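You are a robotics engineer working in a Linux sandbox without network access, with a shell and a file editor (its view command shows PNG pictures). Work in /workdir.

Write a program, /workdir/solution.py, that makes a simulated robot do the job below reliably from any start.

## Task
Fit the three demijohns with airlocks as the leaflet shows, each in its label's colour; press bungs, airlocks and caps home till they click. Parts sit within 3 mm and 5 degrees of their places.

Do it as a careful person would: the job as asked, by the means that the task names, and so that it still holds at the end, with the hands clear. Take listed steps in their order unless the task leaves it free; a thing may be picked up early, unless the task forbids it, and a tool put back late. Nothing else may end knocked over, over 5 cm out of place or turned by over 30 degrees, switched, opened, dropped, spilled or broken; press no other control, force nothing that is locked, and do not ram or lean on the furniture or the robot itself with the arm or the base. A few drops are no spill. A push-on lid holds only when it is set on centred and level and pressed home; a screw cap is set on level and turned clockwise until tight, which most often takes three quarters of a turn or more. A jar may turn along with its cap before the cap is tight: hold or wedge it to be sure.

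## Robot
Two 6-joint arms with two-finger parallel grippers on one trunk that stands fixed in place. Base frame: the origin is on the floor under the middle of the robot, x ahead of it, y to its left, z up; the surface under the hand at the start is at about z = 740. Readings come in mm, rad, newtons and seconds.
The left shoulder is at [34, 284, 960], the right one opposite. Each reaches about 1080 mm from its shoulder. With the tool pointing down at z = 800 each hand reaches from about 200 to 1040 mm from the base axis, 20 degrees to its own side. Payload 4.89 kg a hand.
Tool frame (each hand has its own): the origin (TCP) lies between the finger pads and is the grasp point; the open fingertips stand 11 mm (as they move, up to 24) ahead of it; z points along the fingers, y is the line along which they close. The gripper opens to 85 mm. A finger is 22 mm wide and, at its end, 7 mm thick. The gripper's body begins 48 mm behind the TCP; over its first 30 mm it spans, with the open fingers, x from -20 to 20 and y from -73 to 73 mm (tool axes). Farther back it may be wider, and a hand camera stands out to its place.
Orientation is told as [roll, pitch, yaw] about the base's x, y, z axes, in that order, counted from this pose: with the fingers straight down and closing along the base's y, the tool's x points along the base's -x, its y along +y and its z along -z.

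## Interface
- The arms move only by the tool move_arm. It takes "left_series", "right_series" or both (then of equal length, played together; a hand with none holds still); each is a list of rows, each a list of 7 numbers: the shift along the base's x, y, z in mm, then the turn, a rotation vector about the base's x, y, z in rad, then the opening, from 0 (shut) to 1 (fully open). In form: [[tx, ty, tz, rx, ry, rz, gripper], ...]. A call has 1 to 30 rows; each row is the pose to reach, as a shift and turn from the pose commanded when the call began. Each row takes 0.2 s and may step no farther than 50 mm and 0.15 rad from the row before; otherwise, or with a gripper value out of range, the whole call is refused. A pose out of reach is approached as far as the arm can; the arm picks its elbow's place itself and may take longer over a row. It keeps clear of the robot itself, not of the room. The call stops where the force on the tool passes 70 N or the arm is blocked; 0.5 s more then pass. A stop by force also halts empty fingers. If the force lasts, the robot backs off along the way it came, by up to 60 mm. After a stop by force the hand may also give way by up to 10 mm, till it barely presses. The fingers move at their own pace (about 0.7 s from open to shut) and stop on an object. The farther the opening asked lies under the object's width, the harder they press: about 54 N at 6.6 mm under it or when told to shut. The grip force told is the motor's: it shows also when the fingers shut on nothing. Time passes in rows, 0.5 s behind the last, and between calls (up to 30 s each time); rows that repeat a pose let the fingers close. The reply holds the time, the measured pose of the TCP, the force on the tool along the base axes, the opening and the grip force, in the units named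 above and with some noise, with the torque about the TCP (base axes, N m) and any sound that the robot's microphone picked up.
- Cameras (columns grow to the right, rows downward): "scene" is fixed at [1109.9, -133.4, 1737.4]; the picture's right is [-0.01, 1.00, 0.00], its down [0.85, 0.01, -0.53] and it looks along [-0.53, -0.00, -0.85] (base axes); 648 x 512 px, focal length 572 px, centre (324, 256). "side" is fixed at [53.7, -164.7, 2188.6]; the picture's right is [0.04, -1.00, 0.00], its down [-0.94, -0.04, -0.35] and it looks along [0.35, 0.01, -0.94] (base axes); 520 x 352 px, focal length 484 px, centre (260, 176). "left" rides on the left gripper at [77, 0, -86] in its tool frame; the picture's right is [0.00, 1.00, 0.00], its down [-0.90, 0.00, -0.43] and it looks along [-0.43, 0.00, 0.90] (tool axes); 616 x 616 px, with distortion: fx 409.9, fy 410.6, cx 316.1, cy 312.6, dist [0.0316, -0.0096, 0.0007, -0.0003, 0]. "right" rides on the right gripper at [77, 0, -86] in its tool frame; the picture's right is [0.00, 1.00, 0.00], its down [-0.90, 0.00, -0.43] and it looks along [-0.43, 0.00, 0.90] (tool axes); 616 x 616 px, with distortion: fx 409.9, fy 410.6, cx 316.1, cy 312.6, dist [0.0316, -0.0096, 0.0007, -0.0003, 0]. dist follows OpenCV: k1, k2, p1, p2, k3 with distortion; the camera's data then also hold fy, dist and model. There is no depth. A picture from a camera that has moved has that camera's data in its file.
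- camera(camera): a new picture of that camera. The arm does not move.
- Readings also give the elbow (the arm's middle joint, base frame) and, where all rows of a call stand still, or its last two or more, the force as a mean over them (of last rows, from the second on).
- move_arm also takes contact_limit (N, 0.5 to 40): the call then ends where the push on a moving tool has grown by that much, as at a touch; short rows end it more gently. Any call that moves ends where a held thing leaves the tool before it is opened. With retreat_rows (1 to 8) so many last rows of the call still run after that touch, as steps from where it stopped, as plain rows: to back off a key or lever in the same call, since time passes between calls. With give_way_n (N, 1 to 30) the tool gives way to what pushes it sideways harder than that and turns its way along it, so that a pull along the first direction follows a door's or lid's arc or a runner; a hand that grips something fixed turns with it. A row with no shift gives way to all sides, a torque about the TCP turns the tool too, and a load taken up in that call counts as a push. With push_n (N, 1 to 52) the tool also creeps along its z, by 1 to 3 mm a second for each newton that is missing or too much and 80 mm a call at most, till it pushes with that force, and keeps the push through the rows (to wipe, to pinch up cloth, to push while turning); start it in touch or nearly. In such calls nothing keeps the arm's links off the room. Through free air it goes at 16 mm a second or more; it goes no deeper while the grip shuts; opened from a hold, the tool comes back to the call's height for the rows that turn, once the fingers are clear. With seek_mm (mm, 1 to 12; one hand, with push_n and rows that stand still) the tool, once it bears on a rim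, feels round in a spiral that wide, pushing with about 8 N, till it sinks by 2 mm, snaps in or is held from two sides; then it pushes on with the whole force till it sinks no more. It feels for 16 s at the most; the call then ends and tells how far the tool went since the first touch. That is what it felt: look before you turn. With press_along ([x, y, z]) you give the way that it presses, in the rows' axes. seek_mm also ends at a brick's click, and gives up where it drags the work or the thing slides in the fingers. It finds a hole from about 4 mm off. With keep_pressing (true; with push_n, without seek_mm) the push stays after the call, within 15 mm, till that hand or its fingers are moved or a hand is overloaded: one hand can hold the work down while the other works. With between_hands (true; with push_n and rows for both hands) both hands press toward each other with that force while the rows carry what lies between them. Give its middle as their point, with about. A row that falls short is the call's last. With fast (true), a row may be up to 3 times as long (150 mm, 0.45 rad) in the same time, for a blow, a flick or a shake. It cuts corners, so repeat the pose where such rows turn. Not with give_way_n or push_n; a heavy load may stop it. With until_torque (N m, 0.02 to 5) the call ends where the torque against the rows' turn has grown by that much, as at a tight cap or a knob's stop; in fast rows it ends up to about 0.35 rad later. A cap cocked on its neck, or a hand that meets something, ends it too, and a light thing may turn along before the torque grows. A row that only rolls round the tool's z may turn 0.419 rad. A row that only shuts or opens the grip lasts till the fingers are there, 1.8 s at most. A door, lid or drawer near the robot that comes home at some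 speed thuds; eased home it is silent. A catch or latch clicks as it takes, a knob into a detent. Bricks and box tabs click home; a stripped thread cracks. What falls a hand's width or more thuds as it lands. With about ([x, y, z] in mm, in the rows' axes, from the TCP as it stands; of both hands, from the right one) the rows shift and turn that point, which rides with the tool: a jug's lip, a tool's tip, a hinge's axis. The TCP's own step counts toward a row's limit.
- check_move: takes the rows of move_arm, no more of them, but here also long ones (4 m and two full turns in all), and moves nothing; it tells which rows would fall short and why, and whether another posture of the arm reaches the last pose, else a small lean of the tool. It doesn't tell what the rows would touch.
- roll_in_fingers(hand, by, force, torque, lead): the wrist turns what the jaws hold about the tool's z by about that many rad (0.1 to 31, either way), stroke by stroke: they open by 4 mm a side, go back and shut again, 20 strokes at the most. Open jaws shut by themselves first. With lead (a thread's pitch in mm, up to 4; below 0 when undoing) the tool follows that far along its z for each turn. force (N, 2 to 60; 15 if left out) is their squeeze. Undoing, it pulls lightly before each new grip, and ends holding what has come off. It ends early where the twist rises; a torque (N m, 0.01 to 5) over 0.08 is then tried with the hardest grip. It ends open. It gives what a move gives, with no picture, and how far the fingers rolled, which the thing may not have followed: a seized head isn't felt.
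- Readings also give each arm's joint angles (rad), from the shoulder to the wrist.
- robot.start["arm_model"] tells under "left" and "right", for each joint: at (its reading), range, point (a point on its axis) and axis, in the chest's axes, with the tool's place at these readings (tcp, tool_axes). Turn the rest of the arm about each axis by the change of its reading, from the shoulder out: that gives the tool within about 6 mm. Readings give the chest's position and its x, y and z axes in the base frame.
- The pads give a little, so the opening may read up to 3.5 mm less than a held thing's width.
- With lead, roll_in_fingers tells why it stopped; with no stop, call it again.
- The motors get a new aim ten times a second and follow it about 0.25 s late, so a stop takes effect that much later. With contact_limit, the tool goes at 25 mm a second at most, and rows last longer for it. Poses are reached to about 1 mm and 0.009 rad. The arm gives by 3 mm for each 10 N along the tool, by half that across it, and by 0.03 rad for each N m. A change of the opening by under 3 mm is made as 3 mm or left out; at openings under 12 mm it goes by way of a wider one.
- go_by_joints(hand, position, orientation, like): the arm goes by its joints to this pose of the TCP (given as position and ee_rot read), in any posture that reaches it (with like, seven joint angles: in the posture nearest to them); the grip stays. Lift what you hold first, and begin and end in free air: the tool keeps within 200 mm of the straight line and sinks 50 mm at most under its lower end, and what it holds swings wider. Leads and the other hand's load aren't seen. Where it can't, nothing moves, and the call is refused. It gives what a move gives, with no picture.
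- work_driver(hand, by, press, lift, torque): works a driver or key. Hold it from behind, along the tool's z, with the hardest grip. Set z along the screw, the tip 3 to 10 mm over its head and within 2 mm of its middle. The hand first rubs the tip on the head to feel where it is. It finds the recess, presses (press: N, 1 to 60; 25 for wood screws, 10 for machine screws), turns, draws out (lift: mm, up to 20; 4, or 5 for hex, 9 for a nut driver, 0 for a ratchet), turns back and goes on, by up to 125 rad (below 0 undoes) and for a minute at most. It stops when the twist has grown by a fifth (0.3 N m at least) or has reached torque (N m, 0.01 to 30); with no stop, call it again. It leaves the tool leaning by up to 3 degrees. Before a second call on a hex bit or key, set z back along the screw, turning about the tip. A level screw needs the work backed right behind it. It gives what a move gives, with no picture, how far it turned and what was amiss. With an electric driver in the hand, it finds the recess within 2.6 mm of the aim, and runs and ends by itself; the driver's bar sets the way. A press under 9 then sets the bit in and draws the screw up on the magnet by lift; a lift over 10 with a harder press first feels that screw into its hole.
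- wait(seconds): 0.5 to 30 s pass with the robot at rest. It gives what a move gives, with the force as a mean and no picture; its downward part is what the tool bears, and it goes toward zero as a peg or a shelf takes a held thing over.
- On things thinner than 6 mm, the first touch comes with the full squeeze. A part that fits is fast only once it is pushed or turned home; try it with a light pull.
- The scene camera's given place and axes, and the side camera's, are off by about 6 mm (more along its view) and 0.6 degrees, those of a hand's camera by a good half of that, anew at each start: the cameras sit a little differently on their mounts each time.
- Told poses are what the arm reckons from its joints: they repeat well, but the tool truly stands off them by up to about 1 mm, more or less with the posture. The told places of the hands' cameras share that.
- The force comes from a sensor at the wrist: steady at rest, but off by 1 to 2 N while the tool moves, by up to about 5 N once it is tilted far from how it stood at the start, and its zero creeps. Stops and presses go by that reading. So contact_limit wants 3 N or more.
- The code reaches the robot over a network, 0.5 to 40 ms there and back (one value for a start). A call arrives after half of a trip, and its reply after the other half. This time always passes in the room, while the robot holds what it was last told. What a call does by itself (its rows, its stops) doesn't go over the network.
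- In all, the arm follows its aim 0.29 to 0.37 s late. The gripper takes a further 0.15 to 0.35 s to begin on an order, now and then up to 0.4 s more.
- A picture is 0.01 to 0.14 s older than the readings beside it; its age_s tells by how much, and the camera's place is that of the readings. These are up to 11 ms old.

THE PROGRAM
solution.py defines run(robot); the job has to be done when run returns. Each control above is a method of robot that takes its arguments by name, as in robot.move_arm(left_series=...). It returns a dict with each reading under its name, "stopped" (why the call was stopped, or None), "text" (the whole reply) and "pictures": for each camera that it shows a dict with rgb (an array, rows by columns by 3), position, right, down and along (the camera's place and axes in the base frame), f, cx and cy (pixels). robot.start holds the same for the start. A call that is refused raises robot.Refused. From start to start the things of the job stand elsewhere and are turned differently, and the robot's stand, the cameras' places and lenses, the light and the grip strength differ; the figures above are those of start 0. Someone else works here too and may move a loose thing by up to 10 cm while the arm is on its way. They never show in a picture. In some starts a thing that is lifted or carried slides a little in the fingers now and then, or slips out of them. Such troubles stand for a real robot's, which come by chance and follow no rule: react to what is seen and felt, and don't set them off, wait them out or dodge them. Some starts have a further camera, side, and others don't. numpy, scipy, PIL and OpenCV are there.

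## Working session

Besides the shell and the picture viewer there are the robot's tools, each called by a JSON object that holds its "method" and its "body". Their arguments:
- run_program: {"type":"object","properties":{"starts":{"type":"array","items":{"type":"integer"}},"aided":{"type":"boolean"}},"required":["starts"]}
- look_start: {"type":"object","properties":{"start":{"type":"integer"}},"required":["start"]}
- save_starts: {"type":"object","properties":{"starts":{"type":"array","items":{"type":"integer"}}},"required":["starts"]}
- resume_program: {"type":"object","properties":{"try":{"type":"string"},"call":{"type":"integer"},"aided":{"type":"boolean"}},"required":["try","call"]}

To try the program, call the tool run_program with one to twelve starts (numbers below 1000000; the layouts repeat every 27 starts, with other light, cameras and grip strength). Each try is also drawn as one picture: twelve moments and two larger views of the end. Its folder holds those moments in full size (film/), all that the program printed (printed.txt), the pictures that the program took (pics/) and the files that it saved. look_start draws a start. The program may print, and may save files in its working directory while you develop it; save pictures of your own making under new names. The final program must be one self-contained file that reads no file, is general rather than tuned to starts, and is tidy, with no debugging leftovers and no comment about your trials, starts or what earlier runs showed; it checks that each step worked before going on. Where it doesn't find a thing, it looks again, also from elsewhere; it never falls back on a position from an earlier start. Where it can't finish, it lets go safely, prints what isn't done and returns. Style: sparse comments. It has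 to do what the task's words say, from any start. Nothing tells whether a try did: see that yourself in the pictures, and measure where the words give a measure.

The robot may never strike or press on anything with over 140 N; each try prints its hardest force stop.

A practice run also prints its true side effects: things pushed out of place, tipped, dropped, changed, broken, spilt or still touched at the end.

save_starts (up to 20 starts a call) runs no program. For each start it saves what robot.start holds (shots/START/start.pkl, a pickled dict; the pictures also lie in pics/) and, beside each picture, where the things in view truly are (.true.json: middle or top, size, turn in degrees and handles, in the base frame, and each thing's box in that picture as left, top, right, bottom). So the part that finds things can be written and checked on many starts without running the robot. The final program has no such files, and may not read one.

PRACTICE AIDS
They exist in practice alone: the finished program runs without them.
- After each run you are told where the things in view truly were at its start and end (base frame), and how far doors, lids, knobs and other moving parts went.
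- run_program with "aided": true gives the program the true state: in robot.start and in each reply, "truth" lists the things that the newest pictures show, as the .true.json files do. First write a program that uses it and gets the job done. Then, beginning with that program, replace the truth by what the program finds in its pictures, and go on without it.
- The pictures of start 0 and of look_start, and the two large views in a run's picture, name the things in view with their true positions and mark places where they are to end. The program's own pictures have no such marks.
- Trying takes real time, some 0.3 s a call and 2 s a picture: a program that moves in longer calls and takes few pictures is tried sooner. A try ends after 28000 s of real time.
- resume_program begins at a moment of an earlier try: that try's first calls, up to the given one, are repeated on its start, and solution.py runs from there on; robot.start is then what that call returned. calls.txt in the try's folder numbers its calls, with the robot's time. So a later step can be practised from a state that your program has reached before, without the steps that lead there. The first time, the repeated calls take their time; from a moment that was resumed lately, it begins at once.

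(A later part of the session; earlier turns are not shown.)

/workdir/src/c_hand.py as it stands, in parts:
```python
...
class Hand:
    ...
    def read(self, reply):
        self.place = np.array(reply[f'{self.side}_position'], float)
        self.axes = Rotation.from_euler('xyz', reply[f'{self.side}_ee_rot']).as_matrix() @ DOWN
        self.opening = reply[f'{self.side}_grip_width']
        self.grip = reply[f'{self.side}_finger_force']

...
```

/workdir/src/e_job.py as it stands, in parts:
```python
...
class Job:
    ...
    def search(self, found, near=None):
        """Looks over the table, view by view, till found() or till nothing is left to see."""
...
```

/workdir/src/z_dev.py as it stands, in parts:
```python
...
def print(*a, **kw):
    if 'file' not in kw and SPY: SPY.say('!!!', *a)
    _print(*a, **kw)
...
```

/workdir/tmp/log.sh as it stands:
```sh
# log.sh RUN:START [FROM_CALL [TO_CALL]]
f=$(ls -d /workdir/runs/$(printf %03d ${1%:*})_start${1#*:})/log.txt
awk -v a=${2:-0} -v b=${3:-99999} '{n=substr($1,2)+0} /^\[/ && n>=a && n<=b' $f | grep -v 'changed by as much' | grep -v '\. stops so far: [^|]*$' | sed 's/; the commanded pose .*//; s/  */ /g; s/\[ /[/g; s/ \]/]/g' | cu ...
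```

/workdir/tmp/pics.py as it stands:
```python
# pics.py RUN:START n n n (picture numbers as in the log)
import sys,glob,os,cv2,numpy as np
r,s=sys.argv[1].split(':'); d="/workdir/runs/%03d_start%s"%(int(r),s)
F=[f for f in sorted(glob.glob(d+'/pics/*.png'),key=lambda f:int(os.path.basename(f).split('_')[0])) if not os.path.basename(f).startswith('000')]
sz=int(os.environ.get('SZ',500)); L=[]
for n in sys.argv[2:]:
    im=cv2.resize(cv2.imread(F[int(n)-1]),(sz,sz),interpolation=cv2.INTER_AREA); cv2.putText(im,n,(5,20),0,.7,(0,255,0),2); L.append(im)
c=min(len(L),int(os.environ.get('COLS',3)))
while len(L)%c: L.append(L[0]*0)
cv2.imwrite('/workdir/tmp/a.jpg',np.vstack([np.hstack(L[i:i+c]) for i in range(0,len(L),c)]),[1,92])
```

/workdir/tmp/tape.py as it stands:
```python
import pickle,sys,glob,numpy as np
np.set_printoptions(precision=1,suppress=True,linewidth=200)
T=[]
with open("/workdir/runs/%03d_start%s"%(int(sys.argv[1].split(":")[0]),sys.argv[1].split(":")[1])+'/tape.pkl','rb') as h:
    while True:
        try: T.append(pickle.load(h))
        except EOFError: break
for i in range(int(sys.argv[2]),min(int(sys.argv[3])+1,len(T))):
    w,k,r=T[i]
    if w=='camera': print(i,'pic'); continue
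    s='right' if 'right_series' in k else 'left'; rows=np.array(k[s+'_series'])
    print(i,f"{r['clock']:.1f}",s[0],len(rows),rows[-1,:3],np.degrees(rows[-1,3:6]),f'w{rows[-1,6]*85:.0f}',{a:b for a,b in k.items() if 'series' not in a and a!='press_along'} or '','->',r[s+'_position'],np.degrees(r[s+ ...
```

{"method": "run_program", "body": {"starts": [102,113,103,115,17,112,105,116]}}

```text
start 102: the program ran to its end; ended at 919 s after 414 calls; force stops 1, the hardest at 70 N; side effects: none; picture: runs/025_start102/film.png
truly, at the start (base frame, mm): red neck collar middle [622.0, 182.0, 746.0], turned 143.0 degrees; bell float middle [370.0, -89.0, 755.0], turned 110.0 degrees; yellow neck collar middle [816.0, -75.0, 746.0], turned -26.0 degrees; bell float middle [836.0, -197.0, 755.0], turned -37.0 degrees; blue neck collar middle [369.0, 16.0, 746.0], turned 58.0 degrees; bell float middle [428.0, -505.0, 755.0], turned 23.0 degrees; red bung middle [663.0, 65.0, 754.0], turned -122.0 degrees; red airlock middle [365.0, -345.0, 759.0], turned -52.0 degrees; red dust cap middle [524.0, -387.0, 750.0], turned -138.0 degrees; yellow bung middle [542.0, -31.0, 754.0], turned 60.0 degrees; yellow airlock middle [816.0, -461.0, 759.0], turned 171.0 degrees; yellow dust cap middle [626.0, -539.0, 750.0], turned -74.0 degrees; blue bung middle [615.0, -14.0, 754.0], turned -77.0 degrees; blue airlock middle [819.0, -349.0, 759.0], turned -54.0 degrees; blue dust cap middle [525.0, -244.0, 750.0], turned -97.0 degrees; demijohn stand middle [670.0, -240.0, 827.0], turned -90.0 degrees
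truly, at the end (base frame, mm): red neck collar middle [670.0, -120.0, 898.0], turned -176.0 degrees; bell float middle [667.0, -240.0, 964.0], turned 110.0 degrees; yellow neck collar middle [670.0, -240.0, 898.0], turned -25.0 degrees; bell float middle [672.0, -358.0, 964.0], turned -37.0 degrees; blue neck collar middle [669.0, -361.0, 898.0], turned 58.0 degrees; bell float middle [670.0, -118.0, 964.0], turned 23.0 degrees; red bung middle [670.0, -120.0, 914.0], turned -122.0 degrees; red airlock middle [670.0, -120.0, 942.0], turned 180.0 degrees; red dust cap middle [670.0, -120.0, 976.0], turned -138.0 degrees; yellow bung middle [670.0, -240.0, 914.0], turned 60.0 degrees; yellow airlock middle [670.0, -240.0, 942.0], turned 180.0 degrees; yellow dust cap middle [670.0, -240.0, 976.0], turned -74.0 degrees; blue bung middle [670.0, -360.0, 914.0], turned -77.0 degrees; blue airlock middle [670.0, -360.0, 942.0], turned 165.0 degrees; blue dust cap middle [670.0, -359.0, 976.0], turned -99.0 degrees
Trying again: the red collar finds no seat
All three demijohns are fitted.
calls 414 pics 98 clock 919 real 1095 in robot 844

start 113: the program ran to its end; ended at 940 s after 411 calls; force stops 0; side effects: none; picture: runs/025_start113/film.png
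truly, at the start (base frame, mm): red neck collar middle [580.0, 91.0, 746.0], turned -92.0 degrees; bell float middle [906.0, -250.0, 755.0], turned 24.0 degrees; yellow neck collar middle [887.0, -50.0, 746.0], turned -154.0 degrees; bell float middle [607.0, -113.0, 755.0], turned 129.0 degrees; blue neck collar middle [786.0, 148.0, 746.0], turned 110.0 degrees; bell float middle [679.0, -423.0, 755.0], turned -37.0 degrees; red bung middle [639.0, -55.0, 754.0], turned 48.0 degrees; red airlock middle [936.0, -372.0, 759.0], turned -126.0 degrees; red dust cap middle [521.0, -245.0, 750.0], turned -26.0 degrees; yellow bung middle [784.0, 259.0, 754.0], turned -12.0 degrees; yellow airlock middle [693.0, -507.0, 759.0], turned -127.0 degrees; yellow dust cap middle [1027.0, -394.0, 750.0], turned 35.0 degrees; blue bung middle [661.0, 37.0, 754.0], turned -104.0 degrees; blue airlock middle [645.0, -227.0, 759.0], turned -112.0 degrees; blue dust cap middle [519.0, -328.0, 750.0], turned 146.0 degrees; demijohn stand middle [770.0, -190.0, 827.0], turned -90.0 degrees
truly, at the end (base frame, mm): red neck collar middle [770.0, -68.0, 898.0], turned -91.0 degrees; bell float middle [769.0, -188.0, 964.0], turned 31.0 degrees; yellow neck collar middle [771.0, -189.0, 898.0], turned 85.0 degrees; bell float middle [772.0, -70.0, 964.0], turned 130.0 degrees; blue neck collar middle [770.0, -310.0, 898.0], turned 106.0 degrees; bell float middle [771.0, -311.0, 964.0], turned -37.0 degrees; red bung middle [770.0, -70.0, 914.0], turned 46.0 degrees; red airlock middle [770.0, -70.0, 942.0], turned -150.0 degrees; red dust cap middle [770.0, -70.0, 976.0], turned -26.0 degrees; yellow bung middle [770.0, -190.0, 914.0], turned -37.0 degrees; yellow airlock middle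 [770.0, -190.0, 942.0], turned -175.0 degrees; yellow dust cap middle [770.0, -190.0, 976.0], turned 35.0 degrees; blue bung middle [770.0, -310.0, 914.0], turned -105.0 degrees; blue airlock middle [770.0, -311.0, 942.0], turned -179.0 degrees; blue dust cap middle [769.0, -311.0, 976.0], turned 146.0 degrees
All three demijohns are fitted.
calls 411 pics 95 clock 940 real 1106 in robot 855

start 103: the program ran to its end; ended at 1007 s after 491 calls; force stops 1, the hardest at 70 N; side effects: none; picture: runs/025_start103/film.png
truly, at the start (base frame, mm): red neck collar middle [788.0, -67.0, 746.0], turned 166.0 degrees; bell float middle [486.0, -2.0, 755.0], turned -87.0 degrees; yellow neck collar middle [396.0, 2.0, 746.0], turned -108.0 degrees; bell float middle [475.0, 48.0, 755.0], turned 38.0 degrees; blue neck collar middle [765.0, 198.0, 746.0], turned 155.0 degrees; bell float middle [512.0, -69.0, 755.0], turned 69.0 degrees; red bung middle [457.0, 222.0, 754.0], turned 108.0 degrees; red airlock middle [581.0, -387.0, 759.0], turned 95.0 degrees; red dust cap middle [394.0, -296.0, 750.0], turned -108.0 degrees; yellow bung middle [553.0, 236.0, 754.0], turned -3.0 degrees; yellow airlock middle [838.0, -452.0, 759.0], turned -161.0 degrees; yellow dust cap middle [604.0, -605.0, 750.0], turned -125.0 degrees; blue bung middle [417.0, -125.0, 754.0], turned 164.0 degrees; blue airlock middle [617.0, -517.0, 759.0], turned 65.0 degrees; blue dust cap middle [786.0, -270.0, 750.0], turned 59.0 degrees; demijohn stand middle [670.0, -140.0, 827.0], turned -90.0 degrees
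truly, at the end (base frame, mm): red neck collar middle [321.0, 103.0, 746.0], turned 103.0 degrees; bell float middle [670.0, -141.0, 964.0], turned -87.0 degrees; yellow neck collar middle [671.0, -141.0, 898.0], turned -106.0 degrees; bell float middle [475.0, 48.0, 755.0], turned 38.0 degrees; blue neck collar middle [671.0, -260.0, 898.0], turned 107.0 degrees; bell float middle [668.0, -260.0, 964.0], turned 73.0 degrees; red bung middle [457.0, 222.0, 754.0], turned 108.0 degrees; red airlock middle [581.0, -387.0, 759.0], turned 95.0 degrees; red dust cap middle [394.0, -296.0, 750.0], turned -108.0 degrees; yellow bung middle [670.0, -140.0, 914.0], turned -4.0 degrees; yellow airlock middle [670.0, -140.0, 942.0], turned -166.0 degrees; yellow dust cap middle [670.0, -140.0, 976.0], turned -125.0 degrees; blue bung middle [670.0, -260.0, 914.0], turned 49.0 degrees; blue airlock middle [670.0, -260.0, 942.0], turned -176.0 degrees; blue dust cap middle [670.0, -260.0, 976.0], turned 59.0 degrees
Trying again: the red collar is not between the fingers
Trying again: something is in the way on the table
Trying again: something is in the way on the table
Trying again: something is in the way on the table
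Trying again: something is in the way on the table
Trying again: something is in the way on the table
Trying again: something is in the way on the table
Trying again: something is in the way on the table
Trying again: something is in the way on the table
Trying again: something is in the way on the table
Trying again: something is in the way on the table
Trying again: something is in the way on the table
Trying again: something is in the way on the table
Trying again: something is in the way on the table
Trying again: something is in the way on the table
Trying again: something is in the way on the table
Trying again: something is in the way on the table
Trying again: something is in the way on the table
Trying again: something is in the way on the table
Trying again: something is in the way on the table
Trying again: something is in the way on the table
Trying again: something is in the way on the table
Trying again: something is in the way on the table
Trying again: something is in the way on the table
Not done: red collar, red bung, red airlock, red float, red cap
calls 491 pics 133 clock 1007 real 1135 in robot 877

start 115: the program ran to its end; ended at 937 s after 443 calls; force stops 0; side effects: none; picture: runs/025_start115/film.png
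truly, at the start (base frame, mm): red neck collar middle [658.0, 228.0, 746.0], turned 70.0 degrees; bell float middle [512.0, -263.0, 755.0], turned 148.0 degrees; yellow neck collar middle [789.0, -152.0, 746.0], turned 84.0 degrees; bell float middle [781.0, -91.0, 755.0], turned -89.0 degrees; blue neck collar middle [778.0, 135.0, 746.0], turned -137.0 degrees; bell float middle [606.0, -520.0, 755.0], turned 94.0 degrees; red bung middle [571.0, 68.0, 754.0], turned -42.0 degrees; red airlock middle [402.0, -262.0, 759.0], turned -89.0 degrees; red dust cap middle [554.0, -365.0, 750.0], turned 78.0 degrees; yellow bung middle [833.0, 8.0, 754.0], turned -30.0 degrees; yellow airlock middle [619.0, -647.0, 759.0], turned 50.0 degrees; yellow dust cap middle [806.0, -345.0, 750.0], turned 61.0 degrees; blue bung middle [585.0, -18.0, 754.0], turned 97.0 degrees; blue airlock middle [650.0, -754.0, 759.0], turned -49.0 degrees; blue dust cap middle [420.0, -154.0, 750.0], turned -96.0 degrees; demijohn stand middle [670.0, -240.0, 827.0], turned -90.0 degrees
truly, at the end (base frame, mm): red neck collar middle [670.0, -119.0, 898.0], turned 74.0 degrees; bell float middle [671.0, -242.0, 964.0], turned 148.0 degrees; yellow neck collar middle [671.0, -239.0, 898.0], turned 81.0 degrees; bell float middle [671.0, -120.0, 964.0], turned -87.0 degrees; blue neck collar middle [669.0, -359.0, 898.0], turned -135.0 degrees; bell float middle [669.0, -359.0, 964.0], turned 95.0 degrees; red bung middle [670.0, -120.0, 914.0], turned -42.0 degrees; red airlock middle [670.0, -119.0, 942.0], turned -164.0 degrees; red dust cap middle [671.0, -119.0, 976.0], turned 77.0 degrees; yellow bung middle [670.0, -240.0, 914.0], turned -29.0 degrees; yellow airlock middle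 [670.0, -240.0, 942.0], turned 178.0 degrees; yellow dust cap middle [670.0, -240.0, 976.0], turned 61.0 degrees; blue bung middle [670.0, -360.0, 914.0], turned 102.0 degrees; blue airlock middle [670.0, -360.0, 942.0], turned -177.0 degrees; blue dust cap middle [670.0, -360.0, 976.0], turned -100.0 degrees
All three demijohns are fitted.
calls 443 pics 98 clock 937 real 1086 in robot 832

start 17: the program ran to its end; ended at 928 s after 411 calls; force stops 0; side effects: none; picture: runs/025_start17/film.png
truly, at the start (base frame, mm): red neck collar middle [616.0, 106.0, 746.0], turned 58.0 degrees; bell float middle [566.0, -485.0, 755.0], turned -96.0 degrees; yellow neck collar middle [812.0, 86.0, 746.0], turned 100.0 degrees; bell float middle [483.0, -36.0, 755.0], turned 52.0 degrees; blue neck collar middle [853.0, -156.0, 746.0], turned -25.0 degrees; bell float middle [606.0, -312.0, 755.0], turned 90.0 degrees; red bung middle [712.0, 93.0, 754.0], turned -72.0 degrees; red airlock middle [857.0, -248.0, 759.0], turned -12.0 degrees; red dust cap middle [850.0, -482.0, 750.0], turned -88.0 degrees; yellow bung middle [439.0, 184.0, 754.0], turned -53.0 degrees; yellow airlock middle [689.0, -573.0, 759.0], turned -87.0 degrees; yellow dust cap middle [877.0, -611.0, 750.0], turned 26.0 degrees; blue bung middle [604.0, 26.0, 754.0], turned -33.0 degrees; blue airlock middle [648.0, -482.0, 759.0], turned 68.0 degrees; blue dust cap middle [611.0, -213.0, 750.0], turned -136.0 degrees; demijohn stand middle [720.0, -190.0, 827.0], turned -90.0 degrees
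truly, at the end (base frame, mm): red neck collar middle [719.0, -70.0, 898.0], turned 59.0 degrees; bell float middle [719.0, -69.0, 964.0], turned -101.0 degrees; yellow neck collar middle [721.0, -191.0, 898.0], turned 90.0 degrees; bell float middle [718.0, -189.0, 964.0], turned 53.0 degrees; blue neck collar middle [720.0, -311.0, 898.0], turned -24.0 degrees; red bung middle [720.0, -70.0, 914.0], turned -70.0 degrees; red airlock middle [720.0, -70.0, 942.0], turned -177.0 degrees; red dust cap middle [720.0, -70.0, 976.0], turned -88.0 degrees; yellow bung middle [720.0, -190.0, 914.0], turned -53.0 degrees; yellow airlock middle [720.0, -190.0, 942.0], turned -164.0 degrees; yellow dust cap middle [720.0, -190.0, 976.0], turned 26.0 degrees; blue bung middle [720.0, -310.0, 914.0], turned -31.0 degrees; blue airlock middle [720.0, -310.0, 942.0], turned 180.0 degrees; blue dust cap middle [720.0, -310.0, 976.0], turned -135.0 degrees
All three demijohns are fitted.
calls 411 pics 96 clock 928 real 1091 in robot 825

start 112: the program ran to its end; ended at 1003 s after 447 calls; force stops 0; side effects: none; picture: runs/025_start112/film.png
truly, at the start (base frame, mm): red neck collar middle [852.0, 143.0, 746.0], turned 131.0 degrees; bell float middle [508.0, 124.0, 755.0], turned 7.0 degrees; yellow neck collar middle [859.0, -59.0, 746.0], turned 157.0 degrees; bell float middle [830.0, 23.0, 755.0], turned 40.0 degrees; blue neck collar middle [720.0, 254.0, 746.0], turned -133.0 degrees; bell float middle [458.0, -346.0, 755.0], turned 58.0 degrees; red bung middle [562.0, 32.0, 754.0], turned 20.0 degrees; red airlock middle [681.0, -484.0, 759.0], turned -17.0 degrees; red dust cap middle [897.0, -216.0, 750.0], turned 116.0 degrees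; yellow bung middle [621.0, -67.0, 754.0], turned 91.0 degrees; yellow airlock middle [589.0, -396.0, 759.0], turned 79.0 degrees; yellow dust cap middle [659.0, -564.0, 750.0], turned 136.0 degrees; blue bung middle [609.0, 270.0, 754.0], turned 3.0 degrees; blue airlock middle [898.0, -330.0, 759.0], turned -177.0 degrees; blue dust cap middle [576.0, -186.0, 750.0], turned 136.0 degrees; demijohn stand middle [720.0, -90.0, 827.0], turned -90.0 degrees
truly, at the end (base frame, mm): red neck collar middle [720.0, 29.0, 898.0], turned 133.0 degrees; bell float middle [719.0, -89.0, 964.0], turned 7.0 degrees; yellow neck collar middle [720.0, -91.0, 898.0], turned 163.0 degrees; bell float middle [721.0, -210.0, 964.0], turned 108.0 degrees; blue neck collar middle [721.0, -211.0, 898.0], turned -134.0 degrees; bell float middle [720.0, 32.0, 964.0], turned 58.0 degrees; red bung middle [720.0, 30.0, 914.0], turned 20.0 degrees; red airlock middle [720.0, 30.0, 942.0], turned -170.0 degrees; red dust cap middle [720.0, 30.0, 976.0], turned 115.0 degrees; yellow bung middle [720.0, -90.0, 914.0], turned 90.0 degrees; yellow airlock middle [720.0, -90.0, 942.0], turned -165.0 degrees; yellow dust cap middle [720.0, -90.0, 976.0], turned -163.0 degrees; blue bung middle [720.0, -210.0, 914.0], turned 3.0 degrees; blue airlock middle [720.0, -210.0, 942.0], turned 167.0 degrees; blue dust cap middle [720.0, -211.0, 976.0], turned 136.0 degrees
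Trying again: no free way for the right hand
All three demijohns are fitted.
calls 447 pics 104 clock 1003 real 1156 in robot 906

start 105: the program ran to its end; ended at 1020 s after 432 calls; force stops 0; side effects: none; picture: runs/025_start105/film.png
truly, at the start (base frame, mm): red neck collar middle [788.0, 268.0, 746.0], turned 151.0 degrees; bell float middle [845.0, 135.0, 755.0], turned -134.0 degrees; yellow neck collar middle [948.0, -45.0, 746.0], turned -44.0 degrees; bell float middle [690.0, 44.0, 755.0], turned -7.0 degrees; blue neck collar middle [685.0, 305.0, 746.0], turned -50.0 degrees; bell float middle [690.0, -214.0, 755.0], turned -146.0 degrees; red bung middle [950.0, 303.0, 754.0], turned 174.0 degrees; red airlock middle [609.0, -434.0, 759.0], turned -154.0 degrees; red dust cap middle [595.0, -168.0, 750.0], turned -2.0 degrees; yellow bung middle [905.0, 174.0, 754.0], turned 106.0 degrees; yellow airlock middle [966.0, -241.0, 759.0], turned 102.0 degrees; yellow dust cap middle [789.0, -447.0, 750.0], turned 153.0 degrees; blue bung middle [693.0, -59.0, 754.0], turned -56.0 degrees; blue airlock middle [964.0, -550.0, 759.0], turned -73.0 degrees; blue dust cap middle [660.0, 124.0, 750.0], turned 12.0 degrees; demijohn stand middle [820.0, -90.0, 827.0], turned -90.0 degrees
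truly, at the end (base frame, mm): red neck collar middle [819.0, 29.0, 898.0], turned 150.0 degrees; bell float middle [819.0, 28.0, 964.0], turned -133.0 degrees; yellow neck collar middle [821.0, -89.0, 898.0], turned 35.0 degrees; bell float middle [819.0, -88.0, 964.0], turned -8.0 degrees; blue neck collar middle [818.0, -210.0, 898.0], turned 120.0 degrees; bell float middle [821.0, -212.0, 964.0], turned -145.0 degrees; red bung middle [820.0, 30.0, 914.0], turned 178.0 degrees; red airlock middle [820.0, 30.0, 942.0], turned -165.0 degrees; red dust cap middle [820.0, 29.0, 976.0], turned -107.0 degrees; yellow bung middle [820.0, -90.0, 914.0], turned 106.0 degrees; yellow airlock middle [820.0, -90.0, 942.0], turned 178.0 degrees; yellow dust cap middle [820.0, -90.0, 976.0], turned 153.0 degrees; blue bung middle [820.0, -210.0, 914.0], turned -58.0 degrees; blue airlock middle [820.0, -210.0, 942.0], turned 171.0 degrees; blue dust cap middle [820.0, -210.0, 976.0], turned 11.0 degrees
All three demijohns are fitted.
calls 432 pics 107 clock 1020 real 1136 in robot 887

start 116: the program ran to its end; ended at 1165 s after 493 calls; force stops 0; side effects: none; picture: runs/025_start116/film.png
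truly, at the start (base frame, mm): red neck collar middle [589.0, 121.0, 746.0], turned -179.0 degrees; bell float middle [890.0, 94.0, 755.0], turned -102.0 degrees; yellow neck collar middle [932.0, -65.0, 746.0], turned -59.0 degrees; bell float middle [781.0, -413.0, 755.0], turned -57.0 degrees; blue neck collar middle [958.0, 126.0, 746.0], turned -94.0 degrees; bell float middle [725.0, -457.0, 755.0], turned -167.0 degrees; red bung middle [849.0, 183.0, 754.0], turned -10.0 degrees; red airlock middle [976.0, -396.0, 759.0], turned 19.0 degrees; red dust cap middle [963.0, -183.0, 750.0], turned 96.0 degrees; yellow bung middle [726.0, 112.0, 754.0], turned -75.0 degrees; yellow airlock middle [550.0, -393.0, 759.0], turned -42.0 degrees; yellow dust cap middle [723.0, -563.0, 750.0], turned 5.0 degrees; blue bung middle [633.0, -169.0, 754.0], turned -40.0 degrees; blue airlock middle [972.0, -270.0, 759.0], turned -10.0 degrees; blue dust cap middle [656.0, -368.0, 750.0], turned -176.0 degrees; demijohn stand middle [820.0, -140.0, 827.0], turned -90.0 degrees
truly, at the end (base frame, mm): red neck collar middle [820.0, -21.0, 898.0], turned -180.0 degrees; bell float middle [820.0, -142.0, 964.0], turned -103.0 degrees; yellow neck collar middle [819.0, -138.0, 898.0], turned 88.0 degrees; bell float middle [821.0, -260.0, 964.0], turned -56.0 degrees; blue neck collar middle [821.0, -261.0, 898.0], turned -93.0 degrees; bell float middle [817.0, -22.0, 964.0], turned -167.0 degrees; red bung middle [819.0, -20.0, 914.0], turned -9.0 degrees; red airlock middle [819.0, -20.0, 942.0], turned 13.0 degrees; red dust cap middle [819.0, -20.0, 976.0], turned 95.0 degrees; yellow bung middle [819.0, -140.0, 914.0], turned -75.0 degrees; yellow airlock middle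 [819.0, -140.0, 942.0], turned -165.0 degrees; yellow dust cap middle [818.0, -140.0, 976.0], turned 2.0 degrees; blue bung middle [820.0, -260.0, 914.0], turned -40.0 degrees; blue airlock middle [820.0, -260.0, 942.0], turned -167.0 degrees; blue dust cap middle [820.0, -260.0, 976.0], turned -177.0 degrees
Trying again: the red airlock is not in the fingers
All three demijohns are fitted.
calls 493 pics 115 clock 1165 real 1249 in robot 1014
```

```bash
cd /workdir && export OMP_NUM_THREADS=1 && n=$(grep "collar red" runs/025_start103/log.txt | head -1 | sed 's/\[\([0-9]*\).*/\1/'); W=175 bash tmp/log.sh 25:103 $n $((n+42)) | grep -v "stand \(right\|left\)" | head -40; python tmp/q2.py 025 8
```

```text
[101 p32 282s] ===== collar red real 420 in robot 223
[104 p33 290s] grasp right [786.9 -66.6 761.9] hover [0. 0. 195.] z [0. 0. -10.] x [8.7 5. 0.] gap 16 held [0. 0. 15.9] fit 
[106 p34 298s] at grasp 0.07/235 0.0 [787.4 -68.1 746.] 
[106 p34 298s] !!! Trying again: the red collar is not between the fingers
[111 p36 314s] grasp right [823.9 5.1 761.9] hover [0. 0. 195.] z [0. 0. -10.] x [8.7 5. 0.] gap 32 held [0. 0. 15.9] fit 
[113 p37 322s] at grasp 0.83/236 0.99 [823.7 5.8 746.] 
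[118 p38 332s] hold 0.72/223 moved [-0.2 0.6 -4.6] 0.0deg w 52.1 22.7
[120 p39 336s] hold 0.78/223 moved [0.1 -0. -5.9] -0.0deg w 52.1 22.3
[122 p40 337s] hold 0.81/223 moved [0. 0. -0.] -0.0deg w 52.1 22.4
[123 p40 339s] lay right [325. 99.3 751.2] hover [0.1 -0.1 80.] z [-0. 0. -10.] x [-8.7 5. 0.] gap 30 held [0.4 0.6 5.2] 
[124 p40 343s] !!! Trying again: something is in the way on the table
[126 p41 344s] hold 0.82/223 moved [0. -0. -0.] -0.0deg w 52.1 22.3
[128 p42 346s] hold 0.84/223 moved [0. -0. -0.] -0.0deg w 52.1 22.0
[129 p42 348s] lay right [325.4 99.4 751.2] hover [0.1 0. 80.] z [-0. -0. -10.] x [-10. 0. 0.] gap 30 held [0.4 0.6 5.2] 
[130 p42 352s] !!! Trying again: something is in the way on the table
[132 p43 353s] hold 0.85/224 moved [0. -0. -0.] -0.0deg w 52.1 22.5
[134 p44 355s] hold 0.83/221 moved [-0.1 -0. 0.] 0.0deg w 52.1 22.0
[135 p44 357s] lay right [325.6 99.6 751.2] hover [0.1 0.1 80.] z [-0. -0. -10.] x [-8.7 -5. 0.] gap 30 held [0.3 0.6 5.2] 
[136 p44 360s] !!! Trying again: something is in the way on the table
[138 p45 362s] hold 0.84/221 moved [0. 0. -0.] -0.0deg w 52.1 22.5
[140 p46 364s] hold 0.84/221 moved [-0. 0. 0.] -0.0deg w 52.1 22.5
[141 p46 365s] lay right [325.7 100. 751.2] hover [0.1 0.1 80.] z [-0. -0. -10.] x [-5. -8.7 0.] gap 30 held [0.3 0.6 5.2] 
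[142 p46 370s] !!! Trying again: something is in the way on the table
25:17 c222 r n50   dt 1.7 z 953 dz -2.6 pitch 2.0 d 0.6 low 20->15 Fz 48.1 grip 36.2 snap
25:112 c247 r n38   dt 1.6 z 952 dz -1.3 pitch 2.1 d 0.4 low 20->17 Fz 37.0 grip 60.5 snap
25:113 c230 r n38   dt 1.7 z 951 dz -1.3 pitch 2.1 d 0.1 low 19->18 Fz 37.2 grip 60.8 snap
25:113 c229 r n26   dt 1.7 z 952 dz -0.6 pitch 1.1 d 1.0 low 24->19 Fz 24.6 grip 60.5 
25:17 c221 r n38   dt 1.7 z 953 dz -0.4 pitch 1.1 d 0.9 low 24->20 Fz 36.7 grip 35.9 
25:112 c246 r n26   dt 1.6 z 953 dz -1.1 pitch 0.9 d 1.3 low 26->20 Fz 25.1 grip 60.5 
25:113 c228 r n15 S dt 8.1 z 971 dz -18.6 pitch 0.3 d 0.9 low 46->24 Fz 5.6 grip 60.3 
25:17 c220 r n26   dt 1.8 z 954 dz -0.3 pitch 0.3 d 0.9 low 28->24 Fz 25.2 grip 35.5 
48 turn [0.42 0.88 1.12 1.3  4.28] low [18.06 20.   29.56 91.04]
```

```bash
cd /workdir && cat > tmp/p6.py <<'EOF'
import glob,re,collections,sys
C=collections.defaultdict(list)
for d in sorted(glob.glob('/workdir/runs/%s_*'%sys.argv[1])):
    run=d.split('/')[-1].replace('_start',':')[1:]; cur=None
    for l in open(d+'/log.txt').read().split('\n'):
        m=re.search(r'===== (\w+) (\w+)',l)
        if m: cur=[]; C[m[1]].append((run,m[2],cur))
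        m=re.search(r'\] (descended|felt|pushed|touched|pressed) (.*?)( F |$)',l)
        if m and cur is not None: cur.append(m[1][0].replace('p',m[1][:2])+re.sub(r'^[01]\.0 (?=[-\d])','',m[2][:40].strip()).replace(' click','!'))
for kind in sys.argv[2:]:
    print(kind,'; '.join(' '.join(ev) for _,_,ev in C[kind]))
EOF
python tmp/p6.py 025 collar bung airlock float cap; grep -h -B6 -A3 "passed its limit" runs/025_*/log.txt | cut -c1-150
```

```text
collar d20.4 f-2.2; d10.7 f-0.6; d21.7 f14.1 d0.2; d21.9 f21.2 d20.1 f-2.0; d18.0 f-0.8; ; d13.8 f6.4 d2.5; d21.9 f-0.9; d20.2 f-1.2; d20.6 f10.8 d12.5 f7.7 d10.8 f8.2 d9.9 f2.6; d22.0 f13.5 d0.1; d20.8 f-1.1; d21.0 f-1.2; d20.0 f-2.1; d-0.6; d21.8 f-1.6; d19.9 f-2.2; d21.3 f-2.2; d-0.0; d15.1 f-2.1; d9.8 f-1.1; d21.5 f-0.5; d9.8 f-2.6; d21.4 f-1.2
bung d8.5 pu3.5 t3.8 pr-0.4!; d13.1 f5.2 pu4.1 t5.0 pr-0.3!; d9.2 pu3.8 t4.8 pr-0.3!; d13.0 f4.0 pu3.4 t4.3 pr-0.1!; d8.4 pu3.9 t6.0 pr-0.3!; d13.8 f5.7 pu5.1 t5.3 pr-0.2!; d13.9 f5.7 pu5.1 t5.1 pr-0.2!; d8.3 pu4.4 t5.6 pr-0.3!; d13.0 f5.5 pu4.8 t5.0 pr-0.3!; d9.5 pu5.0 t5.5 pr-0.4!; d10.6 pu5.3 t5.1 pr-0.5!; d8.1 pu4.0 t5.6 pr-0.5!; d12.9 f4.7 pu4.0 t3.9 pr-0.6!; d9.6 pu5.0 t4.9 pr-0.5!; d9.0 pu4.6 t6.0 pr-0.3!; d11.8 f4.0 pu3.0 t4.0 pr-0.2!; d12.0 f4.6 pu4.2 t4.6 pr-0.4!; d12.5 f4.6 pu3.9 t4.2 pr-0.4!; d13.7 f4.6 pu4.0 t4.0 pr-0.2!; d13.0 f5.6 pu5.0 t5.8 pr-0.1!; d7.9 pu3.3 t4.1 pr-0.5!; d9.1 pu4.4 t5.4 pr-0.7!; d13.3 f5.3 pu3.5 t7.3 pr-0.4!
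airlock d16.1 f-1.1 pu-2.3!; d19.6 f-0.6! pu-0.6!; d19.0 f0.7 pu-1.7!; d19.0 f0.3 pu-1.4!; d19.4 f-0.8! pu-0.8!; d16.1 f0.6 pu-0.7!; d19.4 f-0.7! pu-0.7!; d19.4 f-0.4! pu-0.4!; d17.3 f-0.2 pu-2.5!; d18.2 f-0.7! pu-0.7!; d15.4 f0.2 pu-1.8!; d19.2 f0.6 pu-1.1!; d19.7 f-0.3! pu-0.3!; d19.0 f-1.1! pu-1.1!; d9.5 pu-0.4!; d19.3 f-0.1! pu-0.1!; d20.1 f1.2 pu-0.9!; d18.2 f1.0 pu-1.6!; d17.9 f0.5 pu-1.1!; d20.7 f2.2 pu0.4!; d19.3 f-0.0 pu-2.6!; d19.8 f1.2 pu-0.5!; d0.7 pu-1.7!
float d1.8; d1.2; d1.1; d1.5; d1.1; d2.3; d1.8; d1.9; d25.2 f0.5; d1.8; d1.7; d0.6; d0.2; d0.1; d1.7; d0.8; d1.2; d1.4; d2.4; d1.0; d2.0; d2.1; d5.6
cap d6.5 f0.6 pu-1.2!; d6.2 f-0.6! pu-0.6!; d6.0 f-1.0! pu-1.0!; d5.4 f1.1 pu-0.5!; d5.9 f-1.3! pu-1.3!; t1.0 pr-0.1; d6.4 f1.6 pu-0.6!; d6.9 f-0.1! pu-0.1!; d6.1 f-0.6! pu-0.6!; d6.6 f1.3 pu0.1!; d7.0 f1.5 pu0.4!; d7.2 f1.7 pu-0.0!; d5.1 f0.6 pu-1.2!; d5.3 f0.5 pu-0.6!; d5.8 f-1.2! pu-1.2!; d6.3 f-0.8! pu-0.8!; d6.0 f-0.9! pu-0.9!; d3.9 f1.2 pu0.1!; t1.2 pr0.0; d6.8 f-0.4! pu-0.4!; d5.4 f1.6 pu-2.2!; d6.7 f0.8 pu-0.2!; d6.8 f1.0 pu-0.6!; d6.2 f-1.0! pu-1.0!; d6.5 f0.6 pu-0.9!
[163 p46 386s]    . the right tool went since the first touch: [4.3, -0.7, -7.7] | stopped in row 5 (right hand): it sank and bears again, or is held 
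[163 p46 386s] felt 5.2  F [1.1, 0.4, -3.3] w 38.1 31.4
[165 p46 390s] pushed 4.1  F [-0.2, -0.1, 3.8] w 38.1 31.5
[170 p47 396s] stand right 0.63/426 [ 669.4 -240.4] 0.0
[173 p47 404s]    . stopped in row 9 (right hand): the force on the tool changed by as much as was asked; the commanded pose now lies on the row's lin
[173 p47 404s] touched 1.0 5.0  F [0.3, 0.0, 0.7] w 24.1 0.1
[177 p47 410s]    . heard: snap | stopped in row 2 (right hand): the force on the tool passed its limit at 70 N (the readings are from after the stop)
[177 p47 410s] pressed -0.3 click F [-1.7, 0.9, 3.5] w 23.5 0.1
[179 p47 412s] ===== bung red real 567 in robot 348
[181 p48 415s] stand right 0.94/72 [ 668.6 -239.7] -0.2
--
[322 p100 660s]    . stopped in row 8 (right hand): the force on the tool changed by as much as was asked; the commanded pose now lies on the row's li
[322 p100 660s] descended 8.4  F [-1.9, 2.3, -0.1] w 38.0 52.1
[324 p100 664s] pushed 3.9  F [-2.7, 2.5, 3.5] w 38.0 52.2
[329 p101 670s] stand right 0.74/670 [ 669.8 -139.2] 0.1
[332 p101 677s]    . stopped in row 10 (right hand): the force on the tool changed by as much as was asked; the commanded pose now lies on the row's l
[332 p101 677s] touched 1.0 6.0  F [-0.6, 0.1, 2.2] w 23.5 0.2
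[335 p101 682s]    . heard: snap | stopped in row 5 (right hand): the force on the tool passed its limit at 70 N (the readings are from after the stop
[335 p101 682s] pressed -0.3 click F [-2.7, -1.5, 3.8] w 23.5 0.1
[337 p101 685s] ===== airlock blue real 813 in robot 574
[341 p102 696s] grasp right [ 610.7 -530.   768.4] hover [-2.2 -4.7 74.7] z [ 1.1  2.3 -9.7] x [4.1 8.8 2.6] gap 23 held [12.   0.  12.9] fit 
```

```bash
cd /workdir && python tmp/tape.py 25:103 112 125 | cut -c1-200; python tmp/pics.py 25:103 37 38 39 41
```

```text
112 322.3 r 8 [  -0.2    0.5 -195.2] [0. 0. 0.] w68 {'contact_limit': 7.0} -> [823.8, 4.7, 761.7] [   0.3    0.1 -150. ] F [-0.6, 0.8, 1.8] 68.5 0.2  
113 pic
114 323.8 r 1 [0. 0. 0.] [0. 0. 0.] w49  -> [823.8, 4.7, 761.7] [   0.3    0.1 -150. ] F [-0.6, 0.9, 1.8] 52.5 25.2  
115 325.1 r 3 [ 0.   0.  35.2] [0. 0. 0.] w49  -> [823.8, 4.8, 797.2] [   0.3    0.1 -150. ] F [-0.2, 0.0, 0.0] 52.5 25.0  
116 327.4 r 8 [  0.1   0.3 159.7] [0.2 0.2 0. ] w49  -> [824.1, 5.6, 957.0] [  -0.1   -0.3 -150. ] F [-0.3, 0.2, 0.1] 52.5 25.3  
117 331.7 r 18 [-154.   -25.1   34.7] [  0.5  -0.1 120. ] w49  -> [670.2, -19.7, 991.5] [ -0.4   0.  -30.3] F [0.2, 1.2, 0.5] 52.1 22.7  
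118 pic
119 335.6 r 13 [-320.2   94.  -154.4] [ 0.4 -0.1  0.3] w49  -> [349.8, 74.7, 836.7] [  0.4   0.3 -29.8] F [-0.4, 0.7, 0.2] 52.1 22.3  
120 pic
121 337.2 r 2 [-24.7  24.5  -5.5] [-0.4  0.1 -0.2] w49  -> [325.4, 98.7, 831.3] [ -0.3   0.  -29.9] F [-0.1, -0.1, 0.6] 52.1 22.4  
122 pic
123 338.7 r 2 [-0.3  0.5 -0.1] [ 0.3 -0.  -0.1] w49  -> [324.9, 99.5, 831.7] [  0.4   0.3 -29.8] F [-0.1, 0.1, 0.6] 52.1 22.5  
124 342.6 r 3 [  0.1  -0.2 -74.5] [0. 0. 0.] w49 {'contact_limit': 7.0} -> [325.2, 99.8, 761.0] [  0.4   0.3 -29.8] F [-0.6, 1.4, 1.6] 52.1 22.7 STOP 
125 344.1 r 1 [ 0.  0. 20.] [0. 0. 0.] w49 {'contact_limit': 25} -> [325.0, 99.5, 780.4] [  0.4   0.3 -29.9] F [-0.4, 1.0, 0.4] 52.1 22.3  
```

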